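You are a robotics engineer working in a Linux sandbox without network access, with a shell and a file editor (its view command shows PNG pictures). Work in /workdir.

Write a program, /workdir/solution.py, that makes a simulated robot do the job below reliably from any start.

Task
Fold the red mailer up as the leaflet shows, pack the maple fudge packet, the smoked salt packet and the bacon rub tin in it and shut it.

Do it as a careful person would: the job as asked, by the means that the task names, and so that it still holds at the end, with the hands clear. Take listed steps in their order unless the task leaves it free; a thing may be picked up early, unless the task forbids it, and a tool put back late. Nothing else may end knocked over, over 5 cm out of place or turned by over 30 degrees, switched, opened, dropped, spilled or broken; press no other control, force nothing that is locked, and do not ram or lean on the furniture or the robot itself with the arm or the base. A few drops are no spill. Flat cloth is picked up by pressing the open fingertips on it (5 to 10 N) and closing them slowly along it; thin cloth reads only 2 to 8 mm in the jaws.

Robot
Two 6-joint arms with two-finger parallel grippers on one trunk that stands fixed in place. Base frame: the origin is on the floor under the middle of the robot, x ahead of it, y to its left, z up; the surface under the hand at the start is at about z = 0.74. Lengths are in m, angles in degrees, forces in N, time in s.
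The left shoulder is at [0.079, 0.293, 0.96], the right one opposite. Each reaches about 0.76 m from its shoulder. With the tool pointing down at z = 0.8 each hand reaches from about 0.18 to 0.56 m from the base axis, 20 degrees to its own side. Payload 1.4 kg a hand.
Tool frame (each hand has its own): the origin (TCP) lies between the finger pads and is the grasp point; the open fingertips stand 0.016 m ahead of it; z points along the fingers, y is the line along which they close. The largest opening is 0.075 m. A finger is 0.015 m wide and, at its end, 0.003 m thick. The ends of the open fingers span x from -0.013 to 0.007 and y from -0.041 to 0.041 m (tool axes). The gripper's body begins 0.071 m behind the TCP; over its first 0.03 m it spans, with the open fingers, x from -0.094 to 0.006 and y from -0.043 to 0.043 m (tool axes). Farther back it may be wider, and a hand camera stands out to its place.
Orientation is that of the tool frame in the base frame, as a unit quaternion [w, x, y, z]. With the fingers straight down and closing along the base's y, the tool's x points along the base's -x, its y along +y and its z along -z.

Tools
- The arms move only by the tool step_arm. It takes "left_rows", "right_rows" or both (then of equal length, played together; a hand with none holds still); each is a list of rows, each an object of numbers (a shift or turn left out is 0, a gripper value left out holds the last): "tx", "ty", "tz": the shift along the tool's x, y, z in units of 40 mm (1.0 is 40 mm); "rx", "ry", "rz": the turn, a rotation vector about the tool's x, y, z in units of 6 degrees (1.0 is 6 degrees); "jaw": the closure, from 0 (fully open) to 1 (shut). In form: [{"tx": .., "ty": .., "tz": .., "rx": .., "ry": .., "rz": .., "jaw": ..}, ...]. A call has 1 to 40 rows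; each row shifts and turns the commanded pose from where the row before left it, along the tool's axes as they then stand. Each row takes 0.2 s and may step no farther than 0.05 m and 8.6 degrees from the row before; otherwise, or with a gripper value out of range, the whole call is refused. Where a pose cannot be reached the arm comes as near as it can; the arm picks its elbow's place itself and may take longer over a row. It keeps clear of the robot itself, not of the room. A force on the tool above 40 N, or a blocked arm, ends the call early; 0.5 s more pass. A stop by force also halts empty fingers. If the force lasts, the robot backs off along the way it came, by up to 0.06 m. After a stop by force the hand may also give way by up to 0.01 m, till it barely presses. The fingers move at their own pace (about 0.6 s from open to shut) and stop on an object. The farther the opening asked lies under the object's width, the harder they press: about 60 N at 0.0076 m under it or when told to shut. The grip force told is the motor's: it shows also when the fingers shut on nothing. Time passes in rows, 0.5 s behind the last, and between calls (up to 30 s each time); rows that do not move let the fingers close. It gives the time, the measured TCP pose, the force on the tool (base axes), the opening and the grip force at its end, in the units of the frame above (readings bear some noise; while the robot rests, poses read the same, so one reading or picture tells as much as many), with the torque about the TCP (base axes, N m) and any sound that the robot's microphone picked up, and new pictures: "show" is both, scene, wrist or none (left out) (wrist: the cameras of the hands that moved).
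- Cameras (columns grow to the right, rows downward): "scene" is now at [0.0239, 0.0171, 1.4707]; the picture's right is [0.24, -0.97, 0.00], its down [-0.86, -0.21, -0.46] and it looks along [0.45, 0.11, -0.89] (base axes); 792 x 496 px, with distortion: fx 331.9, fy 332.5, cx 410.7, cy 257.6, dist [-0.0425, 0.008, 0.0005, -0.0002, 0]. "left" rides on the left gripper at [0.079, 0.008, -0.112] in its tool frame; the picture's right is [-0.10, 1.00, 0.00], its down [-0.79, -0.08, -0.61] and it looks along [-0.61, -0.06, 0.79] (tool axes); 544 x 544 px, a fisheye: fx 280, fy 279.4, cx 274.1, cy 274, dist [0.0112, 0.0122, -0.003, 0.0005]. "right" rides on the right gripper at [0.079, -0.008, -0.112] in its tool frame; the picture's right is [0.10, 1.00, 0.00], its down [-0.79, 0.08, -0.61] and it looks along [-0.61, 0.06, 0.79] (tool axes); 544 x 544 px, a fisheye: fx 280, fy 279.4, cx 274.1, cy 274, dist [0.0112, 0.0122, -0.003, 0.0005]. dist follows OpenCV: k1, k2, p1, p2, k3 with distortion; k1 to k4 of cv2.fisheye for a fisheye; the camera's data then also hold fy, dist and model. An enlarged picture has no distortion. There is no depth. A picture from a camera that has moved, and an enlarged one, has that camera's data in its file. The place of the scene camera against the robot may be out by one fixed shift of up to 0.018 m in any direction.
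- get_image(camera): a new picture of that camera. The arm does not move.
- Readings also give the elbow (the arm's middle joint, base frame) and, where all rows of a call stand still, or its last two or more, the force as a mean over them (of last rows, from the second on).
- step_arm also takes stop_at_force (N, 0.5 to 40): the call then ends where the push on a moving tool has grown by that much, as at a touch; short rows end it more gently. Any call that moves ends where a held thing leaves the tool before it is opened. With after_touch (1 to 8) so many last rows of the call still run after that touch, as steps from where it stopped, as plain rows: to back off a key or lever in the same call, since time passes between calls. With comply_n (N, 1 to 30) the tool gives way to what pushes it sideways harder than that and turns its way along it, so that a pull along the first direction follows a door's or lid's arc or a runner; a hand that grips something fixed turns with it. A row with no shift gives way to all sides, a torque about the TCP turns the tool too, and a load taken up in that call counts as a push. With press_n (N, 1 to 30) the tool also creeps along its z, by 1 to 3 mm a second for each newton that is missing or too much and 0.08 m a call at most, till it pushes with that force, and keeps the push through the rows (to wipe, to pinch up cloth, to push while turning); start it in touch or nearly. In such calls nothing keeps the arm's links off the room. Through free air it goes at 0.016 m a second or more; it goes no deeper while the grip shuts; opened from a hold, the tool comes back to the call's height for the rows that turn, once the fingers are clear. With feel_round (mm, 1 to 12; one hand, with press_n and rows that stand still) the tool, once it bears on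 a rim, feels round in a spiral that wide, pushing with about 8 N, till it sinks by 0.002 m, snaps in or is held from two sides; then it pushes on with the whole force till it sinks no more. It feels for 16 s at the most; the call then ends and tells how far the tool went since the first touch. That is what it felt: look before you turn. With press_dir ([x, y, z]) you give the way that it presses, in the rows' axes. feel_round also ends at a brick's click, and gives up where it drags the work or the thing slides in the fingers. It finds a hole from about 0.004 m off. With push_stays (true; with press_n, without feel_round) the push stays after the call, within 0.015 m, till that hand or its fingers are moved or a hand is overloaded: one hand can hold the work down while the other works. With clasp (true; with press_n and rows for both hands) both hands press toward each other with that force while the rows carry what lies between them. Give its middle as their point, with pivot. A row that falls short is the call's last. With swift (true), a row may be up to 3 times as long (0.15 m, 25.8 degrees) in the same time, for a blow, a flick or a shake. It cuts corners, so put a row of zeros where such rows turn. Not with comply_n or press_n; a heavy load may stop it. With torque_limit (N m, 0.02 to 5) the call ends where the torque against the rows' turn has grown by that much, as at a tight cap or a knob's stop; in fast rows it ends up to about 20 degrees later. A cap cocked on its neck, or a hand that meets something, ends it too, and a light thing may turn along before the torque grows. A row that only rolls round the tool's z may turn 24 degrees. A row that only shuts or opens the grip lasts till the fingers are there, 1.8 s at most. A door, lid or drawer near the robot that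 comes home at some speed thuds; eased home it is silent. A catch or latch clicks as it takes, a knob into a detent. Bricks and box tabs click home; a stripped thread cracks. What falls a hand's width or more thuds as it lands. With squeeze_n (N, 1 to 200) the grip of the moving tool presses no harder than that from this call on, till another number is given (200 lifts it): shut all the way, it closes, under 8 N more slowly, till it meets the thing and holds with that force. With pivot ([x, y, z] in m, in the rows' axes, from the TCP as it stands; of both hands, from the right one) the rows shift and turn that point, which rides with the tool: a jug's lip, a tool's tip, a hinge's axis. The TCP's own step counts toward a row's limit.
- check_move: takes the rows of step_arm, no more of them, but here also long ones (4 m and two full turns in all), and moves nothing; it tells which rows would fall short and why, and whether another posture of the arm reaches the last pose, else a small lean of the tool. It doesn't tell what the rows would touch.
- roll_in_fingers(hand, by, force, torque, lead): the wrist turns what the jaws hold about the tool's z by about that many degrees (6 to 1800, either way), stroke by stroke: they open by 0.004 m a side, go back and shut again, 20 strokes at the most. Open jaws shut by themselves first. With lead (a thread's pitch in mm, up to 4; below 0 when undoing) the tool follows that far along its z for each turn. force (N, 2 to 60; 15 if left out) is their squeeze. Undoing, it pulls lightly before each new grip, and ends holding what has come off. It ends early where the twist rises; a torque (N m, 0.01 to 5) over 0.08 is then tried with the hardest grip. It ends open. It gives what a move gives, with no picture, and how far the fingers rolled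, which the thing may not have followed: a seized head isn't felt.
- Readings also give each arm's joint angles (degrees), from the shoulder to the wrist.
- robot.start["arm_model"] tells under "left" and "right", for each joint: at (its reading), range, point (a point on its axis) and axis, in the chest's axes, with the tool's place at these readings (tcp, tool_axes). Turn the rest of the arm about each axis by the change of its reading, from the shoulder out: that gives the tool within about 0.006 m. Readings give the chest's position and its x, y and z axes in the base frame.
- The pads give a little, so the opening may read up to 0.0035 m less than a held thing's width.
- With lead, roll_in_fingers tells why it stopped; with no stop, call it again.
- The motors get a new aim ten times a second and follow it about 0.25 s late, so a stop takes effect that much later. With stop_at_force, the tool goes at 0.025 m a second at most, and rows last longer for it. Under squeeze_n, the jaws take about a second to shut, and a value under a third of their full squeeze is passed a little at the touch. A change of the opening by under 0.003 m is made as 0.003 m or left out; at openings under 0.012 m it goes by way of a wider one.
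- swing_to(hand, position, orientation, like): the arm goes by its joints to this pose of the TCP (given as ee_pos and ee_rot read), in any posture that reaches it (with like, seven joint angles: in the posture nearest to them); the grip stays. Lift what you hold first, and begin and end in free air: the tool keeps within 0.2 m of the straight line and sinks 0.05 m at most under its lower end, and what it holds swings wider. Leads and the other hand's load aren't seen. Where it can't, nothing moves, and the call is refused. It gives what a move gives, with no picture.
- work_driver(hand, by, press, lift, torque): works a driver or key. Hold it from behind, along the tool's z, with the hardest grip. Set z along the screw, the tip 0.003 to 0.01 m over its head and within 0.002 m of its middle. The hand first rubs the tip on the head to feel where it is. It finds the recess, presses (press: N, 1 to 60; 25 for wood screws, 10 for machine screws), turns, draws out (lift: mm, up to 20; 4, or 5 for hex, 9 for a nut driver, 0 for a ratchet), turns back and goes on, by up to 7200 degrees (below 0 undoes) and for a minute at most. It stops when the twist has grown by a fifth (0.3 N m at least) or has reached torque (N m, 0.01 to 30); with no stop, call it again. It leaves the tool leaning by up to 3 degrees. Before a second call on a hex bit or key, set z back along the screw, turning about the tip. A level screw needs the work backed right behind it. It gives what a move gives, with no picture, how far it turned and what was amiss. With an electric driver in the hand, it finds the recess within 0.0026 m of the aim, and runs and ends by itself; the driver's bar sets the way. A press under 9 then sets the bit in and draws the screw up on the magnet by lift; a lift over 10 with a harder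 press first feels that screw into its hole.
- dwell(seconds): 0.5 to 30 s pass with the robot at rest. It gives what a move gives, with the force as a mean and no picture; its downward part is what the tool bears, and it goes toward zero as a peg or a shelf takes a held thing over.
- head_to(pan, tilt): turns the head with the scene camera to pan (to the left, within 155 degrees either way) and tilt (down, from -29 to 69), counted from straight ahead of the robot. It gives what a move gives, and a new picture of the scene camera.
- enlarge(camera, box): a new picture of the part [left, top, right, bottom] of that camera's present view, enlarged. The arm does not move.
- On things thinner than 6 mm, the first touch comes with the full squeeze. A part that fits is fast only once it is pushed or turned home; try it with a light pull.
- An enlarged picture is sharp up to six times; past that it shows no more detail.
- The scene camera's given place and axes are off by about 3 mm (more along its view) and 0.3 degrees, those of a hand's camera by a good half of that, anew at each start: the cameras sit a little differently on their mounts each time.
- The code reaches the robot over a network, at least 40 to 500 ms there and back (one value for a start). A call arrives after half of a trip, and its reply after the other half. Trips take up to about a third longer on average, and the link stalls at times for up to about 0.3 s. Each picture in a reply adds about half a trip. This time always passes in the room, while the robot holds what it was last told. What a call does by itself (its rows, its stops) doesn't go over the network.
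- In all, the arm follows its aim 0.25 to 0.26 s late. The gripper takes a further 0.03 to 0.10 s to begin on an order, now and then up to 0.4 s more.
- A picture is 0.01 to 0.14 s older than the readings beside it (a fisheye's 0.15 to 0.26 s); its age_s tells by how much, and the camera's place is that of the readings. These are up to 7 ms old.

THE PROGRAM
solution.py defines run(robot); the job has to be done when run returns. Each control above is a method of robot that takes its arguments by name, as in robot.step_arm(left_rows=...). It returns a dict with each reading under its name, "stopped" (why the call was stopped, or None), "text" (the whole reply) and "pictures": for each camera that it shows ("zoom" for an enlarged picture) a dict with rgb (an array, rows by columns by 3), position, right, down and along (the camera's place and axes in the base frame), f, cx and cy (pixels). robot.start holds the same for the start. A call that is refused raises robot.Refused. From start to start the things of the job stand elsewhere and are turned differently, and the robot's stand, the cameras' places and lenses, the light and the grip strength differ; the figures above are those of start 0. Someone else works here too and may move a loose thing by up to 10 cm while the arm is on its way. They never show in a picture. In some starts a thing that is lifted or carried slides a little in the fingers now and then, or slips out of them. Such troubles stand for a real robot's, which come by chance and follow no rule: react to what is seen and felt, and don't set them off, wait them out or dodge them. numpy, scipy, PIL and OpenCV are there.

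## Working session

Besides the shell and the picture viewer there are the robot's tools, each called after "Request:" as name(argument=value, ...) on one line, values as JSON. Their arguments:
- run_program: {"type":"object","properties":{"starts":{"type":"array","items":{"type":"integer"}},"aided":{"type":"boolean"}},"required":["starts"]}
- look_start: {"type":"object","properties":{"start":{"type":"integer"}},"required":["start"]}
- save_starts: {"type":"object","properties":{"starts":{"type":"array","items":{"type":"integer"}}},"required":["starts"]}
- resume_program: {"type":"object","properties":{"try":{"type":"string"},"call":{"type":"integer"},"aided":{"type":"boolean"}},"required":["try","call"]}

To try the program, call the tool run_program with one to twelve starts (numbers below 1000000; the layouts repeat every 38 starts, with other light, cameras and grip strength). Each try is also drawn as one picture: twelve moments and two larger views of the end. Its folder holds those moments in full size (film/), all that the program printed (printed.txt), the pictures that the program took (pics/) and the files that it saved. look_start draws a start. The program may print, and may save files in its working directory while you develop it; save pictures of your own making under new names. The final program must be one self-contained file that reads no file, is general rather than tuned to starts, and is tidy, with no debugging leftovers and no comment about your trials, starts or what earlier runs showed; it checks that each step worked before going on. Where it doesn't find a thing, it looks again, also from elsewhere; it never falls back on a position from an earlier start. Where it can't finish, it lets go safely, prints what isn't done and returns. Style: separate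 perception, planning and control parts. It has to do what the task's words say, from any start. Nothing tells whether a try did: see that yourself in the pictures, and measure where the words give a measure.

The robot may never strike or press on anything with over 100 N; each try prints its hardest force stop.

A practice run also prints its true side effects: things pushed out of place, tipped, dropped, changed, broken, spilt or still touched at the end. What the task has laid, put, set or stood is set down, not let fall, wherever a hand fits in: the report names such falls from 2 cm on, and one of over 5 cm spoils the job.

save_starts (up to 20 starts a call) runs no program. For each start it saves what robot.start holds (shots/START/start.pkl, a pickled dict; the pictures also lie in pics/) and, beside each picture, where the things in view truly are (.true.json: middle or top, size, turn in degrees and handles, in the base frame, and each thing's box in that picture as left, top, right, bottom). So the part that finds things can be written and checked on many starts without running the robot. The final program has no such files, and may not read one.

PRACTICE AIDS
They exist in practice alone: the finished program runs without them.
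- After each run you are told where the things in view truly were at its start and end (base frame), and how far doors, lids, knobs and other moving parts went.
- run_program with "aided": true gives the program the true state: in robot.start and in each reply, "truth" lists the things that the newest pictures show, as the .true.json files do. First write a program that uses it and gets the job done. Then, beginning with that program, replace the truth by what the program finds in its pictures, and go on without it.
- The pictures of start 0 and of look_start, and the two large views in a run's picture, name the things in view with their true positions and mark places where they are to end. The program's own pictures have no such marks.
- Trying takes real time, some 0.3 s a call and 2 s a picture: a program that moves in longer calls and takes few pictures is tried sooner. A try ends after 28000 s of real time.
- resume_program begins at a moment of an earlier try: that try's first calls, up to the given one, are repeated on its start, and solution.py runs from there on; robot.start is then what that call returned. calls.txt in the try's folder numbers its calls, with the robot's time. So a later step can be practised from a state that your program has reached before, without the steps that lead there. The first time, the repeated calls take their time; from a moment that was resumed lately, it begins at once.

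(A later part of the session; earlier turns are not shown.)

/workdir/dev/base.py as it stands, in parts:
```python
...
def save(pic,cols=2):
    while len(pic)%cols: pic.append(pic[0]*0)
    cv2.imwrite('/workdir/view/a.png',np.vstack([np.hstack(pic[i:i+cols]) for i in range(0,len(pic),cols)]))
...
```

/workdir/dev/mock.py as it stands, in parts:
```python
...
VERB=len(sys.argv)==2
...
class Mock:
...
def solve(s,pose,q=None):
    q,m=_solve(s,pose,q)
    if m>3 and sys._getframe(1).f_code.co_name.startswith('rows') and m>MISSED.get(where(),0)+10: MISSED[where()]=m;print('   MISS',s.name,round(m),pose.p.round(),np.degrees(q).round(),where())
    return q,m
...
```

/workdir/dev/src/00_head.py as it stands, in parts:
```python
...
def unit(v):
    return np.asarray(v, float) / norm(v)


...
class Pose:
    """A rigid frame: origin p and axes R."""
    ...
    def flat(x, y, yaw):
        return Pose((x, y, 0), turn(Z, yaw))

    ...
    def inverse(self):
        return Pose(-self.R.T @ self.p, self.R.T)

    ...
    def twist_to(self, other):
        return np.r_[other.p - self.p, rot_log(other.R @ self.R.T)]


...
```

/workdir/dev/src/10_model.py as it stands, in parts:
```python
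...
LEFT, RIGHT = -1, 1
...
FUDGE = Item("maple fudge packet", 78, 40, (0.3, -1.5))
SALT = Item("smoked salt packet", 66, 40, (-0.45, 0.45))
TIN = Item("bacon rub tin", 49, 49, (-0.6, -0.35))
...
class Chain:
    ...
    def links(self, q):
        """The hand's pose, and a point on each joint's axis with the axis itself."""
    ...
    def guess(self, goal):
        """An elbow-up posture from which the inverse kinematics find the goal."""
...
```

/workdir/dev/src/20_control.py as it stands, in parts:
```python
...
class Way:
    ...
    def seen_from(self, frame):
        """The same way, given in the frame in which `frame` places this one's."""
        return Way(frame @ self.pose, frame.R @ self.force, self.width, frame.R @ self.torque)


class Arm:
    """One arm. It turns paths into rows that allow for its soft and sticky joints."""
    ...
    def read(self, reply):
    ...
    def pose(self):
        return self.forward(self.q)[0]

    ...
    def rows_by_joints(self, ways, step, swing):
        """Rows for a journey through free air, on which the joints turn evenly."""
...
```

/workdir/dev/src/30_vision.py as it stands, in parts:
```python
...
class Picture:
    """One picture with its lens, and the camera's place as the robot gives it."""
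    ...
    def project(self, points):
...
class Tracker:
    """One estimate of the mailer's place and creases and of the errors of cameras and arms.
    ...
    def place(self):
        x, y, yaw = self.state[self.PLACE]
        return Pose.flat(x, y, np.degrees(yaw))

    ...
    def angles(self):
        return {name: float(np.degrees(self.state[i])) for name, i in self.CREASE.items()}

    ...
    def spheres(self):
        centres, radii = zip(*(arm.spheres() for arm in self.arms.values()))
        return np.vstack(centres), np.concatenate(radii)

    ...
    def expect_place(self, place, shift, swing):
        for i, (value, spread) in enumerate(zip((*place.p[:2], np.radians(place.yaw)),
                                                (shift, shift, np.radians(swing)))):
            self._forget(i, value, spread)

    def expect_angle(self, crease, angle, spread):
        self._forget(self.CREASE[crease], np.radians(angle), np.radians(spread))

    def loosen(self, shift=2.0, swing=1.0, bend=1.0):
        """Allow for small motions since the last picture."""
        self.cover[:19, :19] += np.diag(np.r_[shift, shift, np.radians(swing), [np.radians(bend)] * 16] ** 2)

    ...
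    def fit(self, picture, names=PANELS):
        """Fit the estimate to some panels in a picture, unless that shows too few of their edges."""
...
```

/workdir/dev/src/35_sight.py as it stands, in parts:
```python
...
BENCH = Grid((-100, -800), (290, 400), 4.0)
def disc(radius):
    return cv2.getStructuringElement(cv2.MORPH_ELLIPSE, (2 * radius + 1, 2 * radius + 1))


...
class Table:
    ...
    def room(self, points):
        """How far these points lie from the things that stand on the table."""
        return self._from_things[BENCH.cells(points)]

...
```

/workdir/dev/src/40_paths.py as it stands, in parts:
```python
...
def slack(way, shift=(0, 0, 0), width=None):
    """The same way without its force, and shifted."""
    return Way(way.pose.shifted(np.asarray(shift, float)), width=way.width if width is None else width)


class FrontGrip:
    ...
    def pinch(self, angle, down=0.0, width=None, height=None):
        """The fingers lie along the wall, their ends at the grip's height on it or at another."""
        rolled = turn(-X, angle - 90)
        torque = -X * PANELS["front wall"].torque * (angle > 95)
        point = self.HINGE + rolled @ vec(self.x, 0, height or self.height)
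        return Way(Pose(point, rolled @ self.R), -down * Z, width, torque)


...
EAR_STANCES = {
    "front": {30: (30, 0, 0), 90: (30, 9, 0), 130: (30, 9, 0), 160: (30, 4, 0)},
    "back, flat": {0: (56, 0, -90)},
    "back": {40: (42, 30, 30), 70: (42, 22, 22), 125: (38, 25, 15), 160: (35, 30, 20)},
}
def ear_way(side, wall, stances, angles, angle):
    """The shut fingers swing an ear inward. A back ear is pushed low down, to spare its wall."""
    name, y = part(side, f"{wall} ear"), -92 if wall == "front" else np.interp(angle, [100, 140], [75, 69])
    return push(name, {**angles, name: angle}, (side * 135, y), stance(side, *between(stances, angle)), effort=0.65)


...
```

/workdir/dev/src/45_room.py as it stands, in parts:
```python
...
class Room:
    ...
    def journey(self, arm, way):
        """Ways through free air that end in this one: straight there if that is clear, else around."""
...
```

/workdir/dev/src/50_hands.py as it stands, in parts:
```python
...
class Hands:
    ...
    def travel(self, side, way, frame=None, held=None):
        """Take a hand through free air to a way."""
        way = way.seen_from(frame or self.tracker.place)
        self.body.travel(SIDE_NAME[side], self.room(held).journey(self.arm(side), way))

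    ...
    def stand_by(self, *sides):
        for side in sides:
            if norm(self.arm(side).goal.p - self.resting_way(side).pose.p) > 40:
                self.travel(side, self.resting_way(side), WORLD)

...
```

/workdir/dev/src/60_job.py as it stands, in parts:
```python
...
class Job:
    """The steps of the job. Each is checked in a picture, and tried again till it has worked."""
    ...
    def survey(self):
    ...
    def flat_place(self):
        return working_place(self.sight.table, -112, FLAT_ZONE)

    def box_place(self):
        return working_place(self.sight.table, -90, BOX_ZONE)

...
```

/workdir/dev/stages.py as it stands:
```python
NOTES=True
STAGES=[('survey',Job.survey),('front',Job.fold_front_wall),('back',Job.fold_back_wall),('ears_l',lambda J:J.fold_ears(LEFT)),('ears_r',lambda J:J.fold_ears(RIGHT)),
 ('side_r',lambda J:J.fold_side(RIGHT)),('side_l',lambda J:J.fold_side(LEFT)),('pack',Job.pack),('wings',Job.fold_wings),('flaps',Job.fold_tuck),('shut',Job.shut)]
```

View /tmp/a.png

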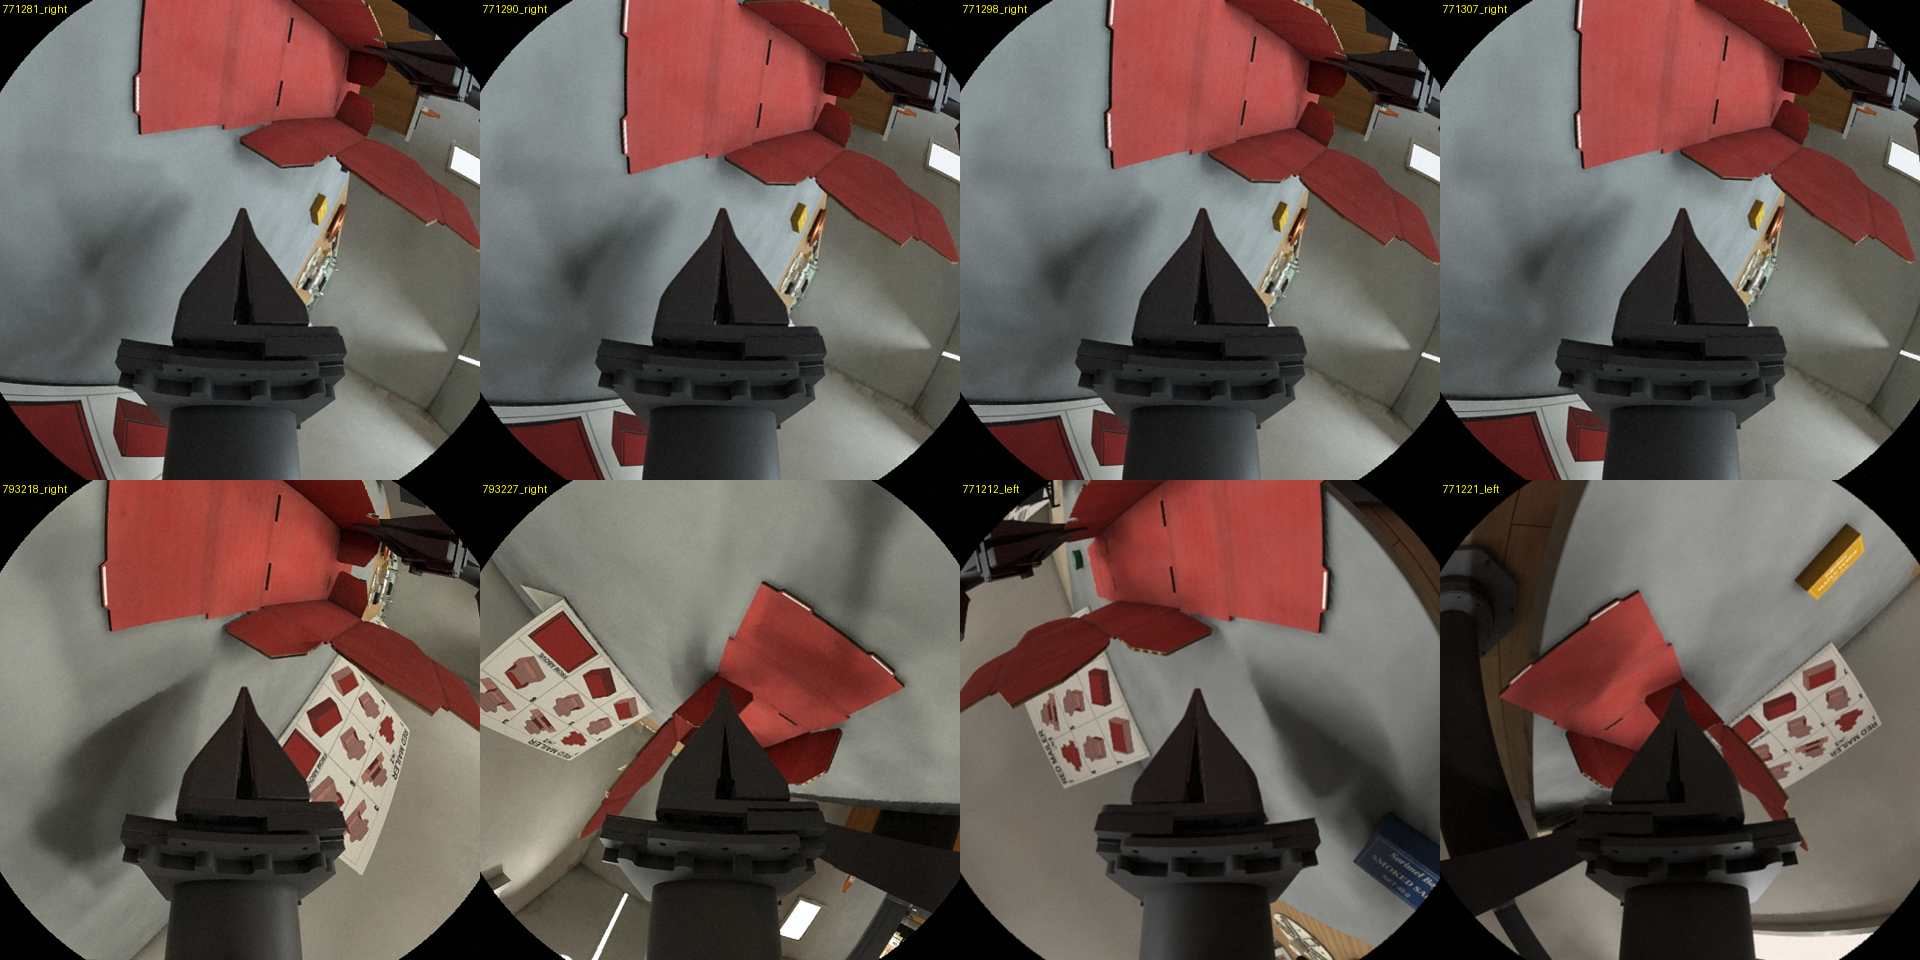

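```bash
cd /workdir/dev; cat src/45_room.py; grep -h "STOPPED" ../runs/0[67]*/log.txt | cut -c1-150 | sed 's/STOPPED [0-9]*//' | awk '{print $1, $5,$6,$7,$8,$9,$10,$11,$12}' | sort | uniq -c | sort -rn | head -40
```

```text
# ==========================================================================================
# Planning: grips, places and journeys in the room
# ==========================================================================================

BLANK = np.vstack([points for points, _, _ in EDGE_SAMPLES.values()])
BLANK_MIDDLE = Pose(60 * Y)
FRONT_CORNERS = np.array([(-148, -60, 0), (148, -60, 0)])


def rectangle(left, right, near, far):
    return np.array([(left, near, 0), (right, near, 0), (right, far, 0), (left, far, 0)], float)


def panel_cloud(outline, spacing=12.0):
    """Points all over a panel."""
    points = np.array(list(itertools.product(*(steps(low, high, spacing) for low, high in
                                               zip(outline.min(0) + 1e-3, outline.max(0) - 1e-3)))))
    return points[inside_outline(points, outline)]


PANEL_CLOUDS = {name: panel_cloud(panel.outline) for name, panel in PANELS.items()}

# The table space that the mailer and the hands need while it lies flat, and once its walls stand.
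FLAT_ZONE = [convex(BLANK), rectangle(0, 215, 130, 240)]
BOX_ZONE = [rectangle(-285, 285, -70, 110), rectangle(-150, 150, -125, 0)]


def easiest(arms, options, ways_of):
    """The option whose ways lie farthest from the limits of the arm on its side, and that ease."""
    best, most = None, -np.inf
    for option in options:
        ease = arms[SIDE_NAME[option.side]].ease(ways_of(option), most)
        if ease > most:
            best, most = option, ease
    return best, most


def biting_grip(arms, place, grips):
    """The easiest of these grips for raising the front wall of a blank at this place, and its ease."""
    def ways_of(grip):
        ways = [grip.pinch(118, 6, 0, 35), grip.bite(0, OPEN, 21, 7, width=OPEN), grip.bite(0, OPEN, 21, width=OPEN),
                grip.bite(28, 66, 21, 2, 5.5, 66), grip.pinch(90, 0, OPEN, 90)]
        return [way.seen_from(place) for way in ways]

    return easiest(arms, grips, ways_of)


def working_place(table, yaw, zone):
    """The place in front of the robot where the table bears the mailer and leaves the zone free."""
    borne = np.vstack([rectangle(-80, 80, -40, 40), rectangle(-215, 215, -8, 10)])
    rim = np.vstack([np.linspace(polygon, np.roll(polygon, 1, 0), 12).reshape(-1, 3) for polygon in zone])

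    def cost(place):
        lack = max(20 - table.room(place(rim)).min(), 0) + np.maximum(12 - table.support(place(borne)), 0).mean()
        return 10 * lack + abs(place.p[0] - 400) + 2 * abs(place.p[1])

    return min((Pose.flat(x, y, yaw) for x in range(310, 431, 5) for y in range(-60, 61, 20)), key=cost)


def route(table, first, last):
    """Places of the mailer from one to another, on a way that gives room to what stands on the table."""
    twist = (first @ BLANK_MIDDLE).twist_to(last @ BLANK_MIDDLE)
    shares = np.linspace(0, 1, int(max(norm(twist[:3]) / 30, np.degrees(norm(twist[3:])) / 9)) + 2)

    def room(place):
        return min(table.room(place(BLANK)).min(), place(FRONT_CORNERS)[:, 0].min() - Arm.STAND_CORNER[0])

    def places(bow):
        return [(first @ BLANK_MIDDLE).nudged(twist * share).shifted(bow * min(1, 4 * share, 4 - 4 * share))
                @ BLANK_MIDDLE.inverse() for share in shares]

    def cost(bow):
        lack = max(max(wanted - room(place), 50 - table.support(place(BLANK_MIDDLE.p)), 0) for place in places(bow))
        return 20 * lack + norm(bow)

    wanted = min(20, room(first) + 8, room(last) + 8)
    return places(min((vec(x, y, 0) for x in range(-100, 61, 20) for y in (-60, 0, 60)), key=cost))


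def farthest_carry(arms, places, favourite):
    """The grip on the front wall that takes the mailer farthest along these places, and those it gets to."""
    for count in range(len(places), 1, -1):
        def ways_of(grip):
            return [grip.pinch(90, width=2).seen_from(place) for place in places[:count]] + [
                grip.pinch(90, width=OPEN, height=90).seen_from(place) for place in (places[0], places[count - 1])]

        for grips in ([favourite], front_grips()):
            grip, ease = easiest(arms, grips, ways_of)
            if ease > (2 if count > 2 else -3):
                return grip, places[:count]
    raise Setback("no hand reaches the front wall")


def swept(tracker, places):
    """The polygons that the mailer covers at these places."""
    return [panel(PANELS[name].outline) for place in places
            for name, panel in tracker.panel_places(place=place).items()]


class Room:
    """What the arms have to keep clear of, as it is seen now."""

    MARGIN, THINGS_HEIGHT = 25.0, 300.0

    def __init__(self, sight, arms, held=None):
        self.arms, self.held = arms, held
        clouds = [place(PANEL_CLOUDS[name]) for name, place in sight.tracker.panel_places().items()]
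        clouds += [place(item.outline + Item.HEIGHT * Z) for item, place in sight.items.items() if item is not held]
        foot = BENCH.points[cv2.morphologyEx(sight.table.things, cv2.MORPH_GRADIENT, disc(1)) > 0][::8]
        clouds += [foot + height * Z for height in steps(0, self.THINGS_HEIGHT, 25)]
        self.points = cKDTree(np.vstack(clouds))

    def clearance(self, arm, q, width):
        """How far an arm in this posture is from everything else."""
        centres, radii = arm.spheres(q, width)
        if self.held:
            centres = np.vstack([centres, arm.forward(q)[0](np.outer([-22, 0, 22], X) - 8 * Z)])
            radii = np.r_[radii, 22, 22, 22]
        other_centres, other_radii = next(other for other in self.arms.values() if other is not arm).spheres()
        other = (np.linalg.norm(centres[:, None] - other_centres, axis=2) - other_radii).min(1)
        return float((np.minimum.reduce([self.points.query(centres)[0], centres[:, 2], other]) - radii).min())

    def journey(self, arm, way):
        """Ways through free air that end in this one: straight there if that is clear, else around."""
        width = max(arm.width, way.width or 0)
        first, last = arm.goal_q, arm.solve(way.pose)[0]
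        ends = [self.clearance(arm, q, width) for q in (first, last)]

        def lack(stops):
            legs = list(zip([first] + stops, stops + [last]))
            path = np.vstack([np.linspace(a, b, int(np.degrees(np.abs(b - a).max()) / 3) + 2) for a, b in legs])
            gone = np.degrees([np.abs(path - q).max(1) for q in (first, last)])
            wanted = np.minimum(self.MARGIN, (np.array(ends)[:, None] - 2 + 0.5 * gone).min(0))
            return max(needed - self.clearance(arm, q, width) for q, needed in zip(path, wanted))

        def aside(pose, shift):
            return arm.solve(pose.shifted(shift))[0]

        outward, best = np.sign(arm.chain.points[0][1]) * Y, (lack([]), [])
        for size, direction in itertools.product((50, 100, 160), (Z, unit(Z - X), unit(Z + outward), outward, -X)):
            if best[0] <= 0:
                break
            leave, arrive = aside(arm.goal, size * direction), aside(way.pose, size * direction)
            for stops in ([arrive], [leave], [leave, arrive]):
                best = min(best, (lack(stops), stops), key=lambda option: max(option[0], 0))
        if best[1] or best[0] > 0: print('   journey', arm.name, len(best[1]), round(best[0]), np.round(ends))  #dev
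        return [Way(arm.forward(q)[0]) for q in best[1]] + [way]

    def grasp_ease(self, grasp, place, least=0.0):
        """How easily a hand takes an item at a place in this grasp, or sets it down there."""
        arm, ways = self.arms[SIDE_NAME[grasp.side]], [grasp.way(height, 66).seen_from(place) for height in (0, 55)]
        ease = arm.ease(ways, least)
        if ease < least:
            return ease
        for way in ways:
            centres, radii = arm.spheres(arm.solve(way.pose)[0], way.width)
            ease = min(ease, 2 * (self.points.query(centres)[0] - radii).min() + 16)
        return ease


def parking_spots(sight, item, zone, side):
    """Points of the table outside the zone where an item may be left, the best ones for a hand first."""
    spots = BENCH.points[::3, ::3].reshape(-1, 3)
    gaps = [BENCH.distances(BENCH.mask(zone))[BENCH.cells(spots)] - item.length / 2 - 28,
            sight.table.support(spots) - 42, sight.table.room(spots) - 120]
    gaps += [np.linalg.norm(spots - place.p, axis=1) - 100 for other, place in sight.items.items() if other is not item]
    lack = np.maximum(-np.min(gaps, 0), 0)
    order = np.argsort(8 * lack + np.linalg.norm(spots - vec(430, -side * 350, 0), axis=1))
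    return spots[order[lack[order] < lack.min() + 10]]


def parking(room, sight, item, zone):
    """A grasp for an item and a place outside the zone from where it can be packed later, if there is one."""
    here = sight.items[item]
    grasps = [Grasp(side, heading, lean) for side in (LEFT, RIGHT) for heading in headings(item)
              for lean in (20, 0, -20, 35, 44)]
    eases = {grasp: room.grasp_ease(grasp, here) for grasp in grasps}
    grasps.sort(key=lambda grasp: -min(eases[grasp], 12))
    for least, side in itertools.product((8, 1), (LEFT, RIGHT) if here.p[1] > 0 else (RIGHT, LEFT)):
        own = [grasp for grasp in grasps if grasp.side == side and eases[grasp] >= least][:4]
        for spot, grasp, heading in itertools.product(parking_spots(sight, item, zone, side)[:120:6], own,
                                                      (180, 155, 205, 130, 230, 90, 270)):
            place = Pose.flat(*spot[:2], heading - grasp.heading)
            if room.grasp_ease(grasp, place, least) >= least and any(
                    room.grasp_ease(later, place, least) >= least for later in packing_grasps(item)):
                return grasp, place
    return None

      8 fold_side>roll_side>move>move 12 (left hand): the held thing left the
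      3 shut>shut_lid>withdraw>move>move 7 (right hand): the held thing left the
      3 raise_front_wall>bite>move>move 3 (right hand): the force on the tool
      2 shut>shut_lid>tuck_in>move>move 12 (right hand): the force on the tool
      2 shut>shut_lid>grip_corner>move>move 5 (right hand): the held thing left the
      2 shut>shut_lid>grip_corner>move>move 4 (right hand): the held thing left the
      2 move>move 2 (right hand): the force on the tool
      2 fold_front_wall>raise_front_wall>bite>move>move 2 (right hand): the force on the tool
      2 fold_front_wall>raise_front_wall>bite>move>move 2 (left hand): the force on the tool
      1 withdraw>move>move 5 (right hand): the held thing left the
      1 shut>shut_lid>withdraw>move>move 6 (right hand): the held thing left the
      1 shut>shut_lid>tuck_in>move>move 7 (right hand): the arm was blocked (hand
      1 shut>shut_lid>tuck_in>move>move 4 (right hand): the held thing left the
      1 shut>shut_lid>move>move 9 (right hand): the arm was blocked; the
      1 shut>shut_lid>move>move 8 (right hand): the force on the tool
      1 shut>shut_lid>move>move 6 (right hand): the held thing left the
      1 shut>shut_lid>move>move 5 (right hand): the held thing left the
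      1 shut>shut_lid>move>move 11 (right hand): the held thing left the
      1 shut>shut_lid>move>move 10 (right hand): the held thing left the
      1 shut>shut_lid>grip_corner>move>move 6 (right hand): the held thing left the
      1 shut>shut_lid>grip_corner>move>move 3 (right hand): the held thing left the
      1 shut>back_off>withdraw>move>move 5 (right hand): the force on the tool
      1 shut>back_off>withdraw>move>move 4 (right hand): the force on the tool
      1 raise_front_wall>bite>move>move 5 (right hand): the force on the tool
      1 raise_front_wall>bite>move>move 4 (left hand): the force on the tool
      1 raise_front_wall>bite>move>move 3 (left hand): the force on the tool
      1 raise_front_wall>bite>move>move 2 (left hand): the force on the tool
      1 raise_front_wall>bite>move>move 12 (right hand): the held thing left the
      1 move>move 6 (left hand): the force on the tool
      1 move>move 3 (right hand): the force on the tool
      1 move>move 12 (right hand): the arm was blocked (hand
      1 front_wall>make_room>clear>move_aside>set_down>travel>travel 7 (left hand): the held thing left the
      1 front_wall>make_room>clear>move_aside>set_down>travel>travel 5 (left hand): the held thing left the
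      1 fold_side>squeeze_wall>move>move 5 (left hand): the held thing left the
      1 fold_side>roll_side>move>move 12 (right hand): the held thing left the
      1 fold_front_wall>raise_front_wall>bite>move>move 13 (left hand): the held thing left the
      1 fold_front_wall>raise_front_wall>bite>move>move 12 (right hand): the held thing left the
      1 fold_front_wall>raise_front_wall>bite>move>move 12 (left hand): the force on the tool
      1 fold_front_wall>raise_front_wall>bite>move>move 1 (right hand): the held thing left the
      1 fold_back_wall>start_back_wall>shift_mailer>pinch>move>move 5 (right hand): the force on the tool
```

```bash
cd /workdir/dev; cat src/10_model.py | sed -n 85,170p; cat mock_extra.py 2>/dev/null; cat lg.sh bl.sh final.sh; ls ../runs | cut -c1-3 | uniq -c | tail -26 | tr '\n' ' '
```

```text
class Item:
    """A thing to be packed. Its frame lies under its middle, with x along its length."""

    HEIGHT = 18.0

    def __init__(self, name, length, width, tint):
        self.name, self.length, self.width, self.tint = name, length, width, vec(*tint)
        self.round = length == width
        if self.round:
            corners = [(cos(angle), sin(angle), 0) for angle in range(0, 360, 15)]
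        else:
            corners = [(1, 1, 0), (-1, 1, 0), (-1, -1, 0), (1, -1, 0)]
        self.outline = np.array(corners) * vec(length / 2, width / 2, 0)

    def nearest_alike(self, place, other):
        """The same place, counted so that it is turned least against the other."""
        swing = 0 if self.round else (place.yaw - other.yaw + 90) % 180 - 90
        return Pose(place.p, turn(Z, other.yaw + swing))


FUDGE = Item("maple fudge packet", 78, 40, (0.3, -1.5))
SALT = Item("smoked salt packet", 66, 40, (-0.45, 0.45))
TIN = Item("bacon rub tin", 49, 49, (-0.6, -0.35))
ITEMS = (FUDGE, SALT, TIN)


class Chain:
    """Kinematics of one arm as its motors read it. Joint angles are in radians."""

    JOINTS = [0, 1, 3, 4, 5, 6]
    FINGER_END = 16.0

    def __init__(self, model, chest):
        self.q0 = np.radians(model["at"])[self.JOINTS]
        self.limits = np.radians(model["range"])[self.JOINTS]
        self.points = chest(np.array(model["point"])[self.JOINTS] * 1000)
        self.axes = np.array([chest.R @ unit(model["axis"][i]) for i in self.JOINTS])
        axes = Rotation.from_matrix(np.array(model["tool_axes"]).T).as_matrix()
        self.hand = chest @ Pose(np.array(model["tcp"]) * 1000, axes) @ Pose(self.FINGER_END * Z)
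        self._k = np.array([skew(axis) for axis in self.axes])
        self._kk = self._k @ self._k

    def links(self, q):
        """The hand's pose, and a point on each joint's axis with the axis itself."""
        d = (q - self.q0)[:, None, None]
        turns = np.eye(3) + np.sin(d) * self._k + (1 - np.cos(d)) * self._kk
        R, t = np.eye(3), np.zeros(3)
        axes, points = np.empty((6, 3)), np.empty((6, 3))
        for i in range(6):
            axes[i], points[i] = R @ self.axes[i], R @ self.points[i] + t
            R = R @ turns[i]
            t = points[i] - R @ self.points[i]
        return Pose(t, R) @ self.hand, points, axes

    def forward(self, q):
        """The hand's pose and its Jacobian."""
        hand, points, axes = self.links(q)
        return hand, np.vstack([cross(axes, hand.p - points).T, axes.T])

    def inverse(self, goal, q, forward=None, margin=0.0):
        """The joint angles that come nearest to the goal from the guess q, and the miss."""
        forward = forward or self.forward
        weight = vec(1, 1, 1, 100, 100, 100)
        low, high = self.limits[:, 0] + margin, self.limits[:, 1] - margin
        q = np.clip(q, low, high)
        for _ in range(40):
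            hand, J = forward(q)
            error, J = hand.twist_to(goal) * weight, J * weight[:, None]
            slope = J.T @ error
            J = J * ~((q <= low) & (slope < 0) | (q >= high) & (slope > 0))
            step = np.linalg.solve(J.T @ J + (10 + 2 * norm(error)) * np.eye(6), J.T @ error)
            size = np.abs(step).max()
            if size < 2e-5:
                break
            q = np.clip(q + step * min(1.0, 0.4 / size), low, high)
        return q, norm(error)

    def guess(self, goal):
        """An elbow-up posture from which the inverse kinematics find the goal."""
        azimuth = np.radians(bearing(goal.p - self.points[0]))
        if self.axes[0][2] < 0:
            azimuth = -azimuth
        return np.r_[azimuth, np.radians([40, 85, 55, 90, 0])]



#!/bin/bash
# lg.sh DIR [from-regex [to-regex]]
sed -n "/${2:-.}/,/${3:-ZZZZ}/p" /workdir/runs/$1/log.txt | grep -v 'journey' | sed 's/\[\([0-9]*\) [0-9]*s\]/\1/; s/  */ /g; s/\. / /g; s/\.\]/]/g; s/\[ /[/g' | cut -c1-${W:-125}
for d in "$@"; do echo "## $d"; sed '/=== front/q' ../runs/$d/log.txt | grep "bite\|bitten\|rolled\|STOP\|While\|Error" | sed 's/^\[[0-9]* [0-9]*s\] *//; s/bitten/B/; s/rolled [^:]*:/R/; s/ [lr]err.*//; s/lag \[[^]]*\]//; s/STOPPED.*/STOP/; s/ at\[.*//; s/bite grip/G/; s/bite /| /; s/  */ /g' | tr '\n' ' ' | sed 's/  */ /g'; echo; done
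#!/bin/bash
# final.sh : the finished program
cd /workdir/dev
cat src/*.py tail.py | grep -v '#dev$' | python3 -c "
import sys,re
print(re.sub(r'\n{4,}','\n\n\n',sys.stdin.read()).rstrip())" > ../solution.py
python -m py_compile ../solution.py; python -m pyflakes ../solution.py 2>&1 | head -20; wc -l ../solution.py
      6 052      12 053       4 054       1 055      12 056       1 057       1 058       1 059       1 060       1 061       1 062       1 063      12 064       1 065       1 066       1 067      12 068      12 069       1 070       1 071       1 072       1 073       1 074       1 075       6 076      12 077 
```

```bash
cd /workdir/dev; ls ../runs | grep -E "start" | awk -F'start' '{ if ($2%38==11) print $0}' | tr '\n' ' '; cat > j1.py <<'EOF'
import sys; sys.argv=['x']
exec(open('mock.py').read())
import json
J=Job(Mock('11')); VERB=True
J.survey()
t=J.tracker
for bw,ear,wing in ((86,-12,10),(76,0,8),(76,-12,8),(72,-20,8),(78,60,8),(78,44,8)):
    t.expect_place(Pose.flat(382,9,-89),1,1)
    for n,a in (('front wall',88),('back wall',bw),('left back ear',88),('left front ear',88),('right back ear',ear),('right lid wing',wing)): t.expect_angle(n,a,1)
    J.sight.items={TIN:Pose.flat(358,-345,0),SALT:Pose.flat(557,328,0),FUDGE:Pose.flat(638,167,0)}
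    h=J.hands; h.stand_by(RIGHT)
    J.body.travel('left',[J.HOLDING_GRIPS[LEFT].pinch(88,0,2).seen_from(t.place)])
    side=RIGHT; flat=ear<40
    st=EAR_STANCES['back, flat' if flat else 'back']
    w=ear_way(side,'back',st,t.angles,ear); w=slack(slack(w,-12*unit(w.force),0),side*45*X+30*Z).seen_from(t.place)
    arm=h.arm(side); ways=h.room().journey(arm,w)
    print(bw,ear,np.degrees(arm.goal_q), [ (np.degrees(arm.solve(x.pose)[0]),x.pose.p, round(arm.solve(x.pose)[1])) for x in ways])
    rows=arm.rows_by_joints(ways,35,7); print(len(rows))
print(np.degrees(arm.chain.limits))
EOF
python j1.py
```

```text
053_start277 077_start771    journey right 1 1 [ 90. -33.]
86 -12 [-22.   5. 102.  76.  81. -53.] [(array([-30., -30., 108.,  86.,  86., -58.]), array([ 188., -404.,  304.]), 0), (array([-2., 60., 74., 50., 34., -5.]), array([ 474., -164.,   48.]), 0)]
20
   journey right 1 1 [-33.  90.]
   journey right 1 -2 [ 92. -32.]
76 0 [-22.   5. 102.  76.  81. -53.] [(array([ -4.,  36., 127.,  25.,  34.,  -9.]), array([ 309., -170.,   44.]), 0), (array([-2., 60., 76., 49., 34., -6.]), array([ 469., -170.,   44.]), 0)]
17
   journey right 1 -2 [-32.  92.]
   journey right 1 6 [ 92. -25.]
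76 -12 [-22.   5. 102.  76.  81. -53.] [(array([ -2.,  37., 125.,  23.,  34.,  -6.]), array([ 319., -163.,   41.]), 0), (array([-2., 62., 72., 50., 34., -5.]), array([ 479., -163.,   41.]), 0)]
18
   journey right 1 6 [-25.  92.]
   journey right 1 4 [ 92. -29.]
72 -20 [-22.   5. 102.  76.  81. -53.] [(array([ -1.,  39., 123.,  21.,  34.,  -4.]), array([ 328., -156.,   36.]), 0), (array([-1., 64., 69., 50., 34., -3.]), array([ 488., -156.,   36.]), 0)]
18
   journey right 1 4 [-29.  92.]
   journey right 1 -6 [92. 48.]
78 60 [-22.   5. 102.  76.  81. -53.] [(array([  9.,   9., 134.,   7.,  54., -87.]), array([ 424., -172.,  104.]), 0), (array([  9.,  19., 138.,  -6.,  54., -87.]), array([ 424., -172.,   54.]), 0)]
17
   journey right 1 -6 [47. 92.]
   journey right 1 0 [92. 42.]
78 44 [-22.   5. 102.  76.  81. -53.] [(array([  7.,  11., 135.,   1.,  55., -92.]), array([ 442., -182.,  100.]), 0), (array([  7.,  21., 138., -12.,  55., -92.]), array([ 442., -182.,   50.]), 0)]
14
[[-148.  173.]
 [ -88.  118.]
 [   2.  175.]
 [ -88.   88.]
 [   2.  178.]
 [-118.  118.]]
```

```bash
cd /workdir/dev; cat > j2.py <<'EOF'
import sys; sys.argv=['x']
exec(open('mock.py').read())
J=Job(Mock('11')); J.survey(); t=J.tracker
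for k,v in J.robot.T.items():
    if 'mailer ' not in k: print(k,{a:b for a,b in v.items() if a in('centre','size','yaw','tilt')})
t.expect_place(Pose.flat(382,9,-89),1,1)
for n,a in (('front wall',88),('back wall',76),('left back ear',88),('left front ear',88)): t.expect_angle(n,a,1)
h=J.hands;side=RIGHT;arm=h.arm(side)
w=ear_way(side,'back',EAR_STANCES['back, flat'],t.angles,0); w=slack(slack(w,-12*unit(w.force),0),side*45*X+30*Z).seen_from(t.place)
q=arm.solve(w.pose)[0]; c,r=arm.spheres(q,0); R=h.room(); d,i=R.points.query(c)
for k in np.argsort(d-r)[:5]: print(k,c[k],r[k],round(d[k]-r[k]),R.points.data[i[k]])
print(J.box_place().p, J.flat_place().p)
pic=J.sight.overview; im=pic.data['rgb'].copy()
im=cv2.resize(im,None,fx=2,fy=2)
for p in BENCH.points[cv2.morphologyEx(J.sight.table.things,cv2.MORPH_GRADIENT,disc(1))>0]:
    cv2.circle(im,tuple((pic.project(p)*2).astype(int)),1,(0,255,0),-1)
from PIL import Image
a=Image.open('../runs/077_start771/film/10_547s.png').convert('RGB'); print(a.size)
W=Image.new('RGB',(1584,992+a.size[1])); W.paste(Image.fromarray(im),(0,0)); W.paste(a,(0,992)); W.paste(Image.open('../runs/077_start771/pics/287_zoom.png').resize((792,496)),(792,992)); W.save('/tmp/a.png')
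EOF
python j2.py
```

```text
red mailer {'centre': [0.364, 0.038, 0.741], 'size': [0.196, 0.113, 0.003], 'yaw': -152.0, 'tilt': 0}
maple fudge packet {'centre': [0.644, 0.078, 0.749], 'size': [0.078, 0.04, 0.018], 'yaw': 46.0, 'tilt': 0}
smoked salt packet {'centre': [0.545, 0.285, 0.749], 'size': [0.066, 0.04, 0.018], 'yaw': 72.0, 'tilt': 0}
bacon rub tin {'centre': [0.229, -0.168, 0.749], 'size': [0.049, 0.049, 0.018], 'yaw': 146.0, 'tilt': 0}
43 [ 555. -322.  142.] 40.0 -32 [ 556. -320.  150.]
44 [ 555. -322.  142.] 38.0 -30 [ 556. -320.  150.]
41 [ 522. -320.  219.] 44.0 -19 [ 536. -340.  225.]
28 [ 584. -323.  139.] 38.0 -18 [ 576. -308.  150.]
42 [ 522. -320.  219.] 40.0 -15 [ 536. -340.  225.]
[410.   0.   0.] [400.   0.   0.]
(640, 400)
```

View /tmp/a.png

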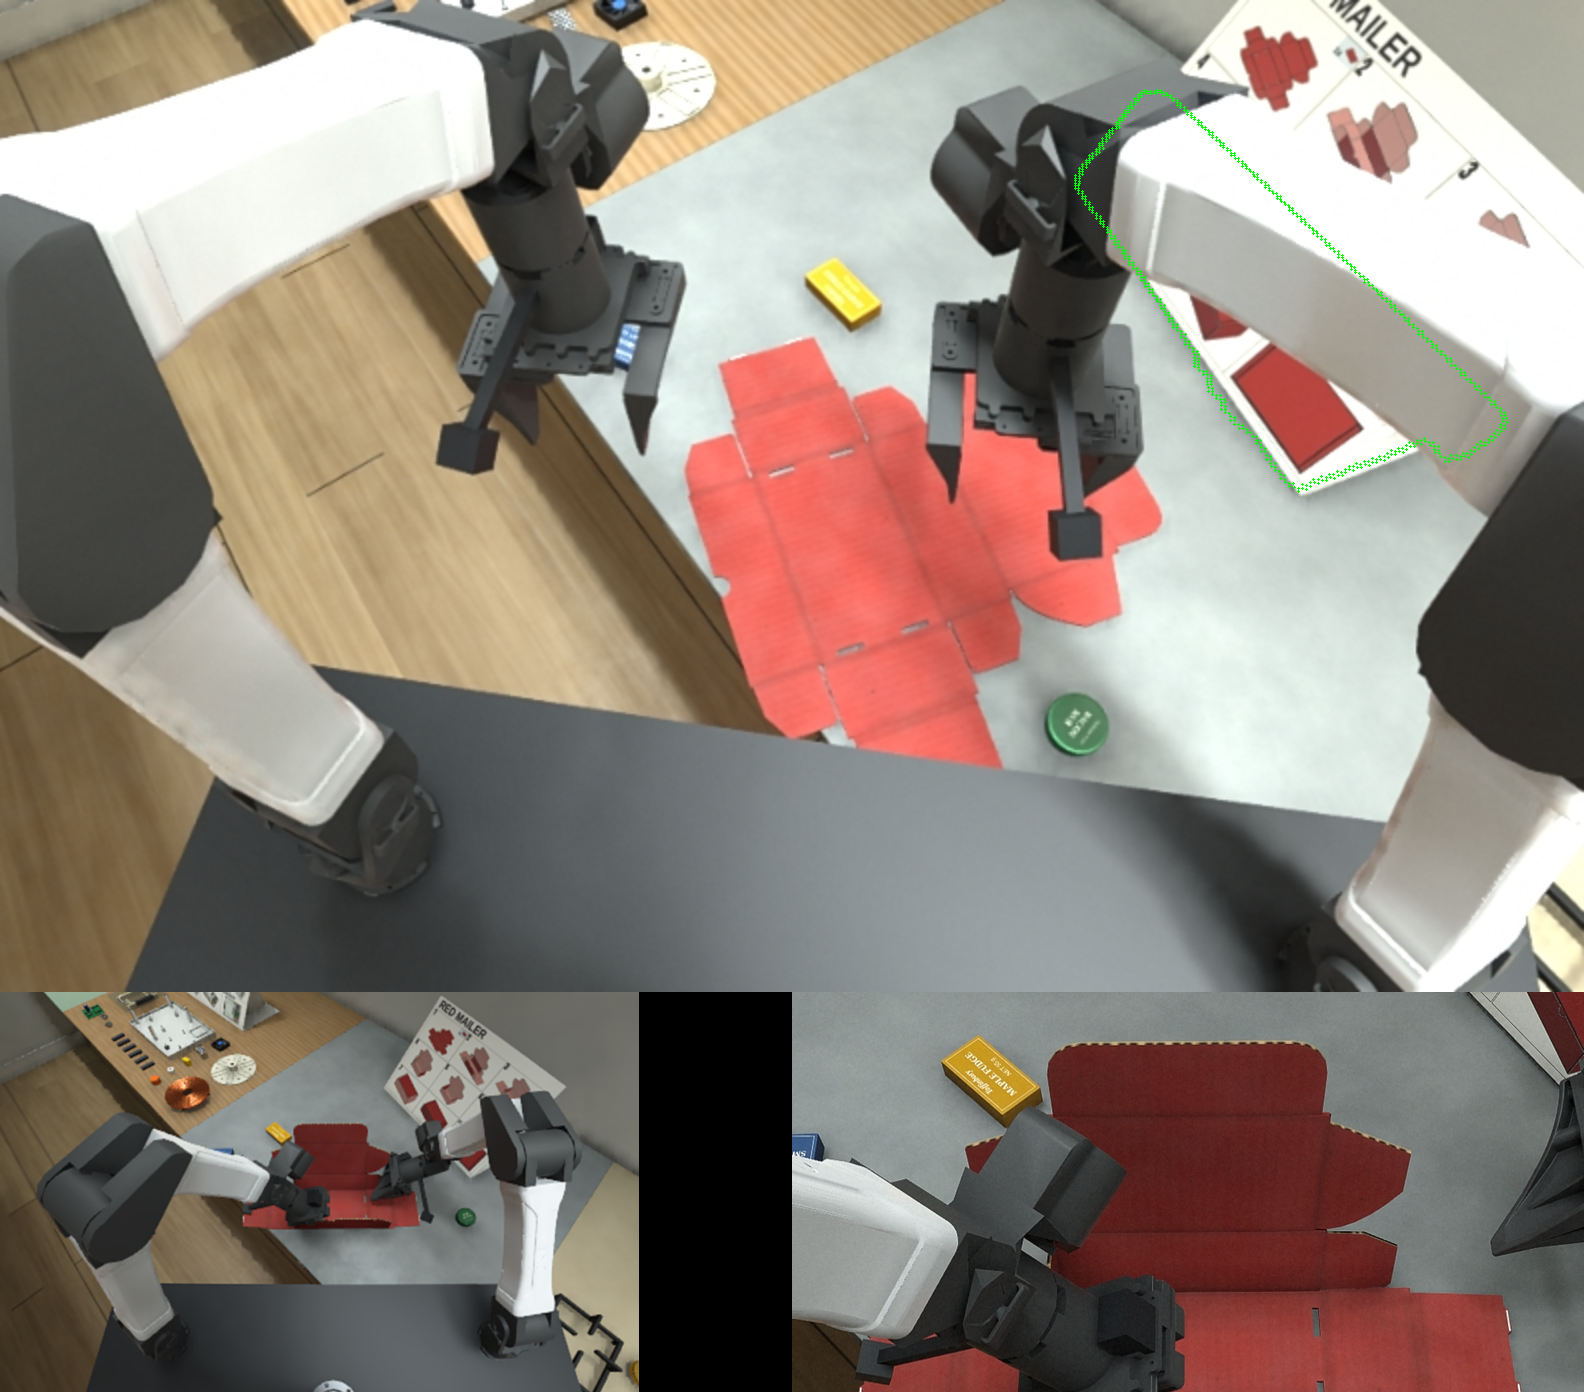

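```bash
cd /workdir/dev; cat > j3.py <<'EOF'
import sys; sys.argv=['x']
exec(open('mock.py').read())
from PIL import Image
np.set_printoptions(precision=1)
def load(run,n,cam='scene'):
    d=json.load(open(f'../runs/{run}/pics/{n}.json')); d['rgb']=np.array(Image.open(f'../runs/{run}/pics/{n}.png').convert('RGB'))
    if 'f' not in d: d['f']=d['fx']
    return Picture(cam,d)
J=Job(Mock('11')); t=J.tracker
t.spheres=lambda:(np.array([[0,0,-999.]]),np.array([1.]))
R='077_start771'
def setup(x,y):
    t.state[:]=0; t.cover=Tracker(J.body.arms).cover
    t.expect_place(Pose.flat(x,y,-89),10,3)
    for n,a in (('front wall',88),('back wall',78),('lid',0),('left back ear',88),('left front ear',88),('right back ear',0),('right lid wing',8),('right front ear',0),('left lid wing',0),('tuck flap',0)): t.expect_angle(n,a,6)
for n,x in (('207_x',0),('252_zoom',400),('256_zoom',400),('269_zoom',385),('270_zoom',385)):
    if not x: continue
    setup(x,5); t.cover[t.SCENE,t.SCENE]*=1e-4
    try: p=load(R,n)
    except Exception as e: print(e); continue
    ok=t.fit(p); t.loosen(4,2,3); ok=t.fit(p); print(n,ok,t.share,t.place.p,t.place.yaw,{k:round(v) for k,v in t.angles.items() if abs(v)>2})
side=RIGHT
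for n in ('281_right','290_right','298_right','307_right'):
  best=None
  for dx,dy in itertools.product((-20,0,20),(-20,0,20)):
    setup(385,9); t.expect_place(Pose.flat(385+dx,9+dy,-89),.1,.1); t.cover[t.SCENE,t.SCENE]=np.diag([15,15,15,.05,.05,.05])**2
    p=load(R,n); ok=t.fit(p); t.cover[t.SCENE,t.SCENE]+=np.diag([5,5,5,.02,.02,.02])**2; ok=t.fit(p)
    if best is None or t.share>best[0]: best=(t.share,t.place.inverse()@p.pose,t.angles,p)
  cam=best[1]; p=best[3]
  s=J.robot.start; a=J.body.arms['right']; P0=Picture('right',s['pictures']['right']); mount=Arm('right',s).reading.inverse()@P0.given
  tip=cam@mount.inverse()
  w=ear_way(side,'back',EAR_STANCES['back, flat'],best[2],0); w=slack(slack(w,-12*unit(w.force),0),side*45*X+30*Z)
  print(n,round(best[0],2),'tip',tip.p,'wanted',w.pose.p,np.degrees(w.pose.twist_to(tip)[3:]),{k:round(v) for k,v in best[2].items() if abs(v)>2})
  rd=p.given@mount.inverse(); q=a.chain.inverse(rd,a.chain.guess(rd))[0]; print('   reading',rd.p,np.degrees(q),a.chain.links(q)[1][4])
EOF
python j3.py; python3 -c "
from PIL import Image
im=Image.open('/workdir/runs/077_start771/pics/271_scene.png').crop((440,0,792,280)).resize((1408,1120),Image.LANCZOS); im.save('/tmp/a.png')"
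```

```text
252_zoom True 0.7371663244353183 [405.   -5.2   0. ] -89.4889777201009 {'front wall': 85, 'back wall': 76, 'lid': 6, 'left front ear': 95, 'left back ear': 90, 'left lid wing': 2, 'right back ear': -14, 'right lid wing': 6}
256_zoom False 0.0 [400.   5.   0.] -89.0 {'front wall': 88, 'back wall': 78, 'left front ear': 88, 'left back ear': 88, 'right lid wing': 8}
269_zoom True 0.7066115702479339 [390.2   3.7   0. ] -89.14892474480521 {'front wall': 83, 'back wall': 77, 'lid': 4, 'tuck flap': 3, 'left front ear': 82, 'left back ear': 90, 'right front ear': -3, 'right back ear': -13, 'right lid wing': 8}
270_zoom True 0.6639004149377593 [390.2   2.6   0. ] -89.14709202040028 {'front wall': 83, 'back wall': 77, 'lid': 4, 'tuck flap': 3, 'left front ear': 81, 'left back ear': 89, 'right front ear': -3, 'right back ear': -14, 'right lid wing': 8}
281_right 0.89 tip [190.8  97.7  44.2] wanted [180.   83.   44.3] [ 1.4 -2.5  0.4] {'front wall': 89, 'back wall': 77, 'lid': 6, 'left front ear': 85, 'left back ear': 87, 'right back ear': -12, 'right lid wing': 9}
   reading [ 485.4 -183.3   48.2] [-3.7 62.  68.8 54.5 36.2 -6.8] [ 569. -333.  152.]
290_right 0.91 tip [192.4  78.   38.7] wanted [180.   83.1  44.2] [-0.5 -1.8  0.2] {'front wall': 87, 'back wall': 77, 'lid': 5, 'left front ear': 85, 'left back ear': 87, 'right lid wing': 9}
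   reading [ 466.  -185.4   42. ] [-4.3 59.9 75.6 51.8 35.7 -7.5] [ 551.2 -337.   141.5]
298_right 0.9 tip [193.4  80.9  36.6] wanted [180.   83.1  44.2] [ 0.1 -2.1  0.2] {'front wall': 86, 'back wall': 77, 'lid': 5, 'left front ear': 86, 'left back ear': 87, 'right lid wing': 9}
   reading [ 469.2 -185.4   40. ] [-4.2 60.3 74.9 51.4 35.8 -7.3] [ 553.6 -336.6  140.9]
307_right 0.93 tip [191.3  80.3  42.8] wanted [180.   83.3  43.9] [ 0.1 -1.7 -0. ] {'front wall': 87, 'back wall': 76, 'lid': 5, 'left front ear': 85, 'left back ear': 87, 'right lid wing': 10}
   reading [ 467.7 -183.9   46.3] [-4.2 58.9 76.4 50.7 35.5 -6.7] [ 551.  -335.8  146.9]
```

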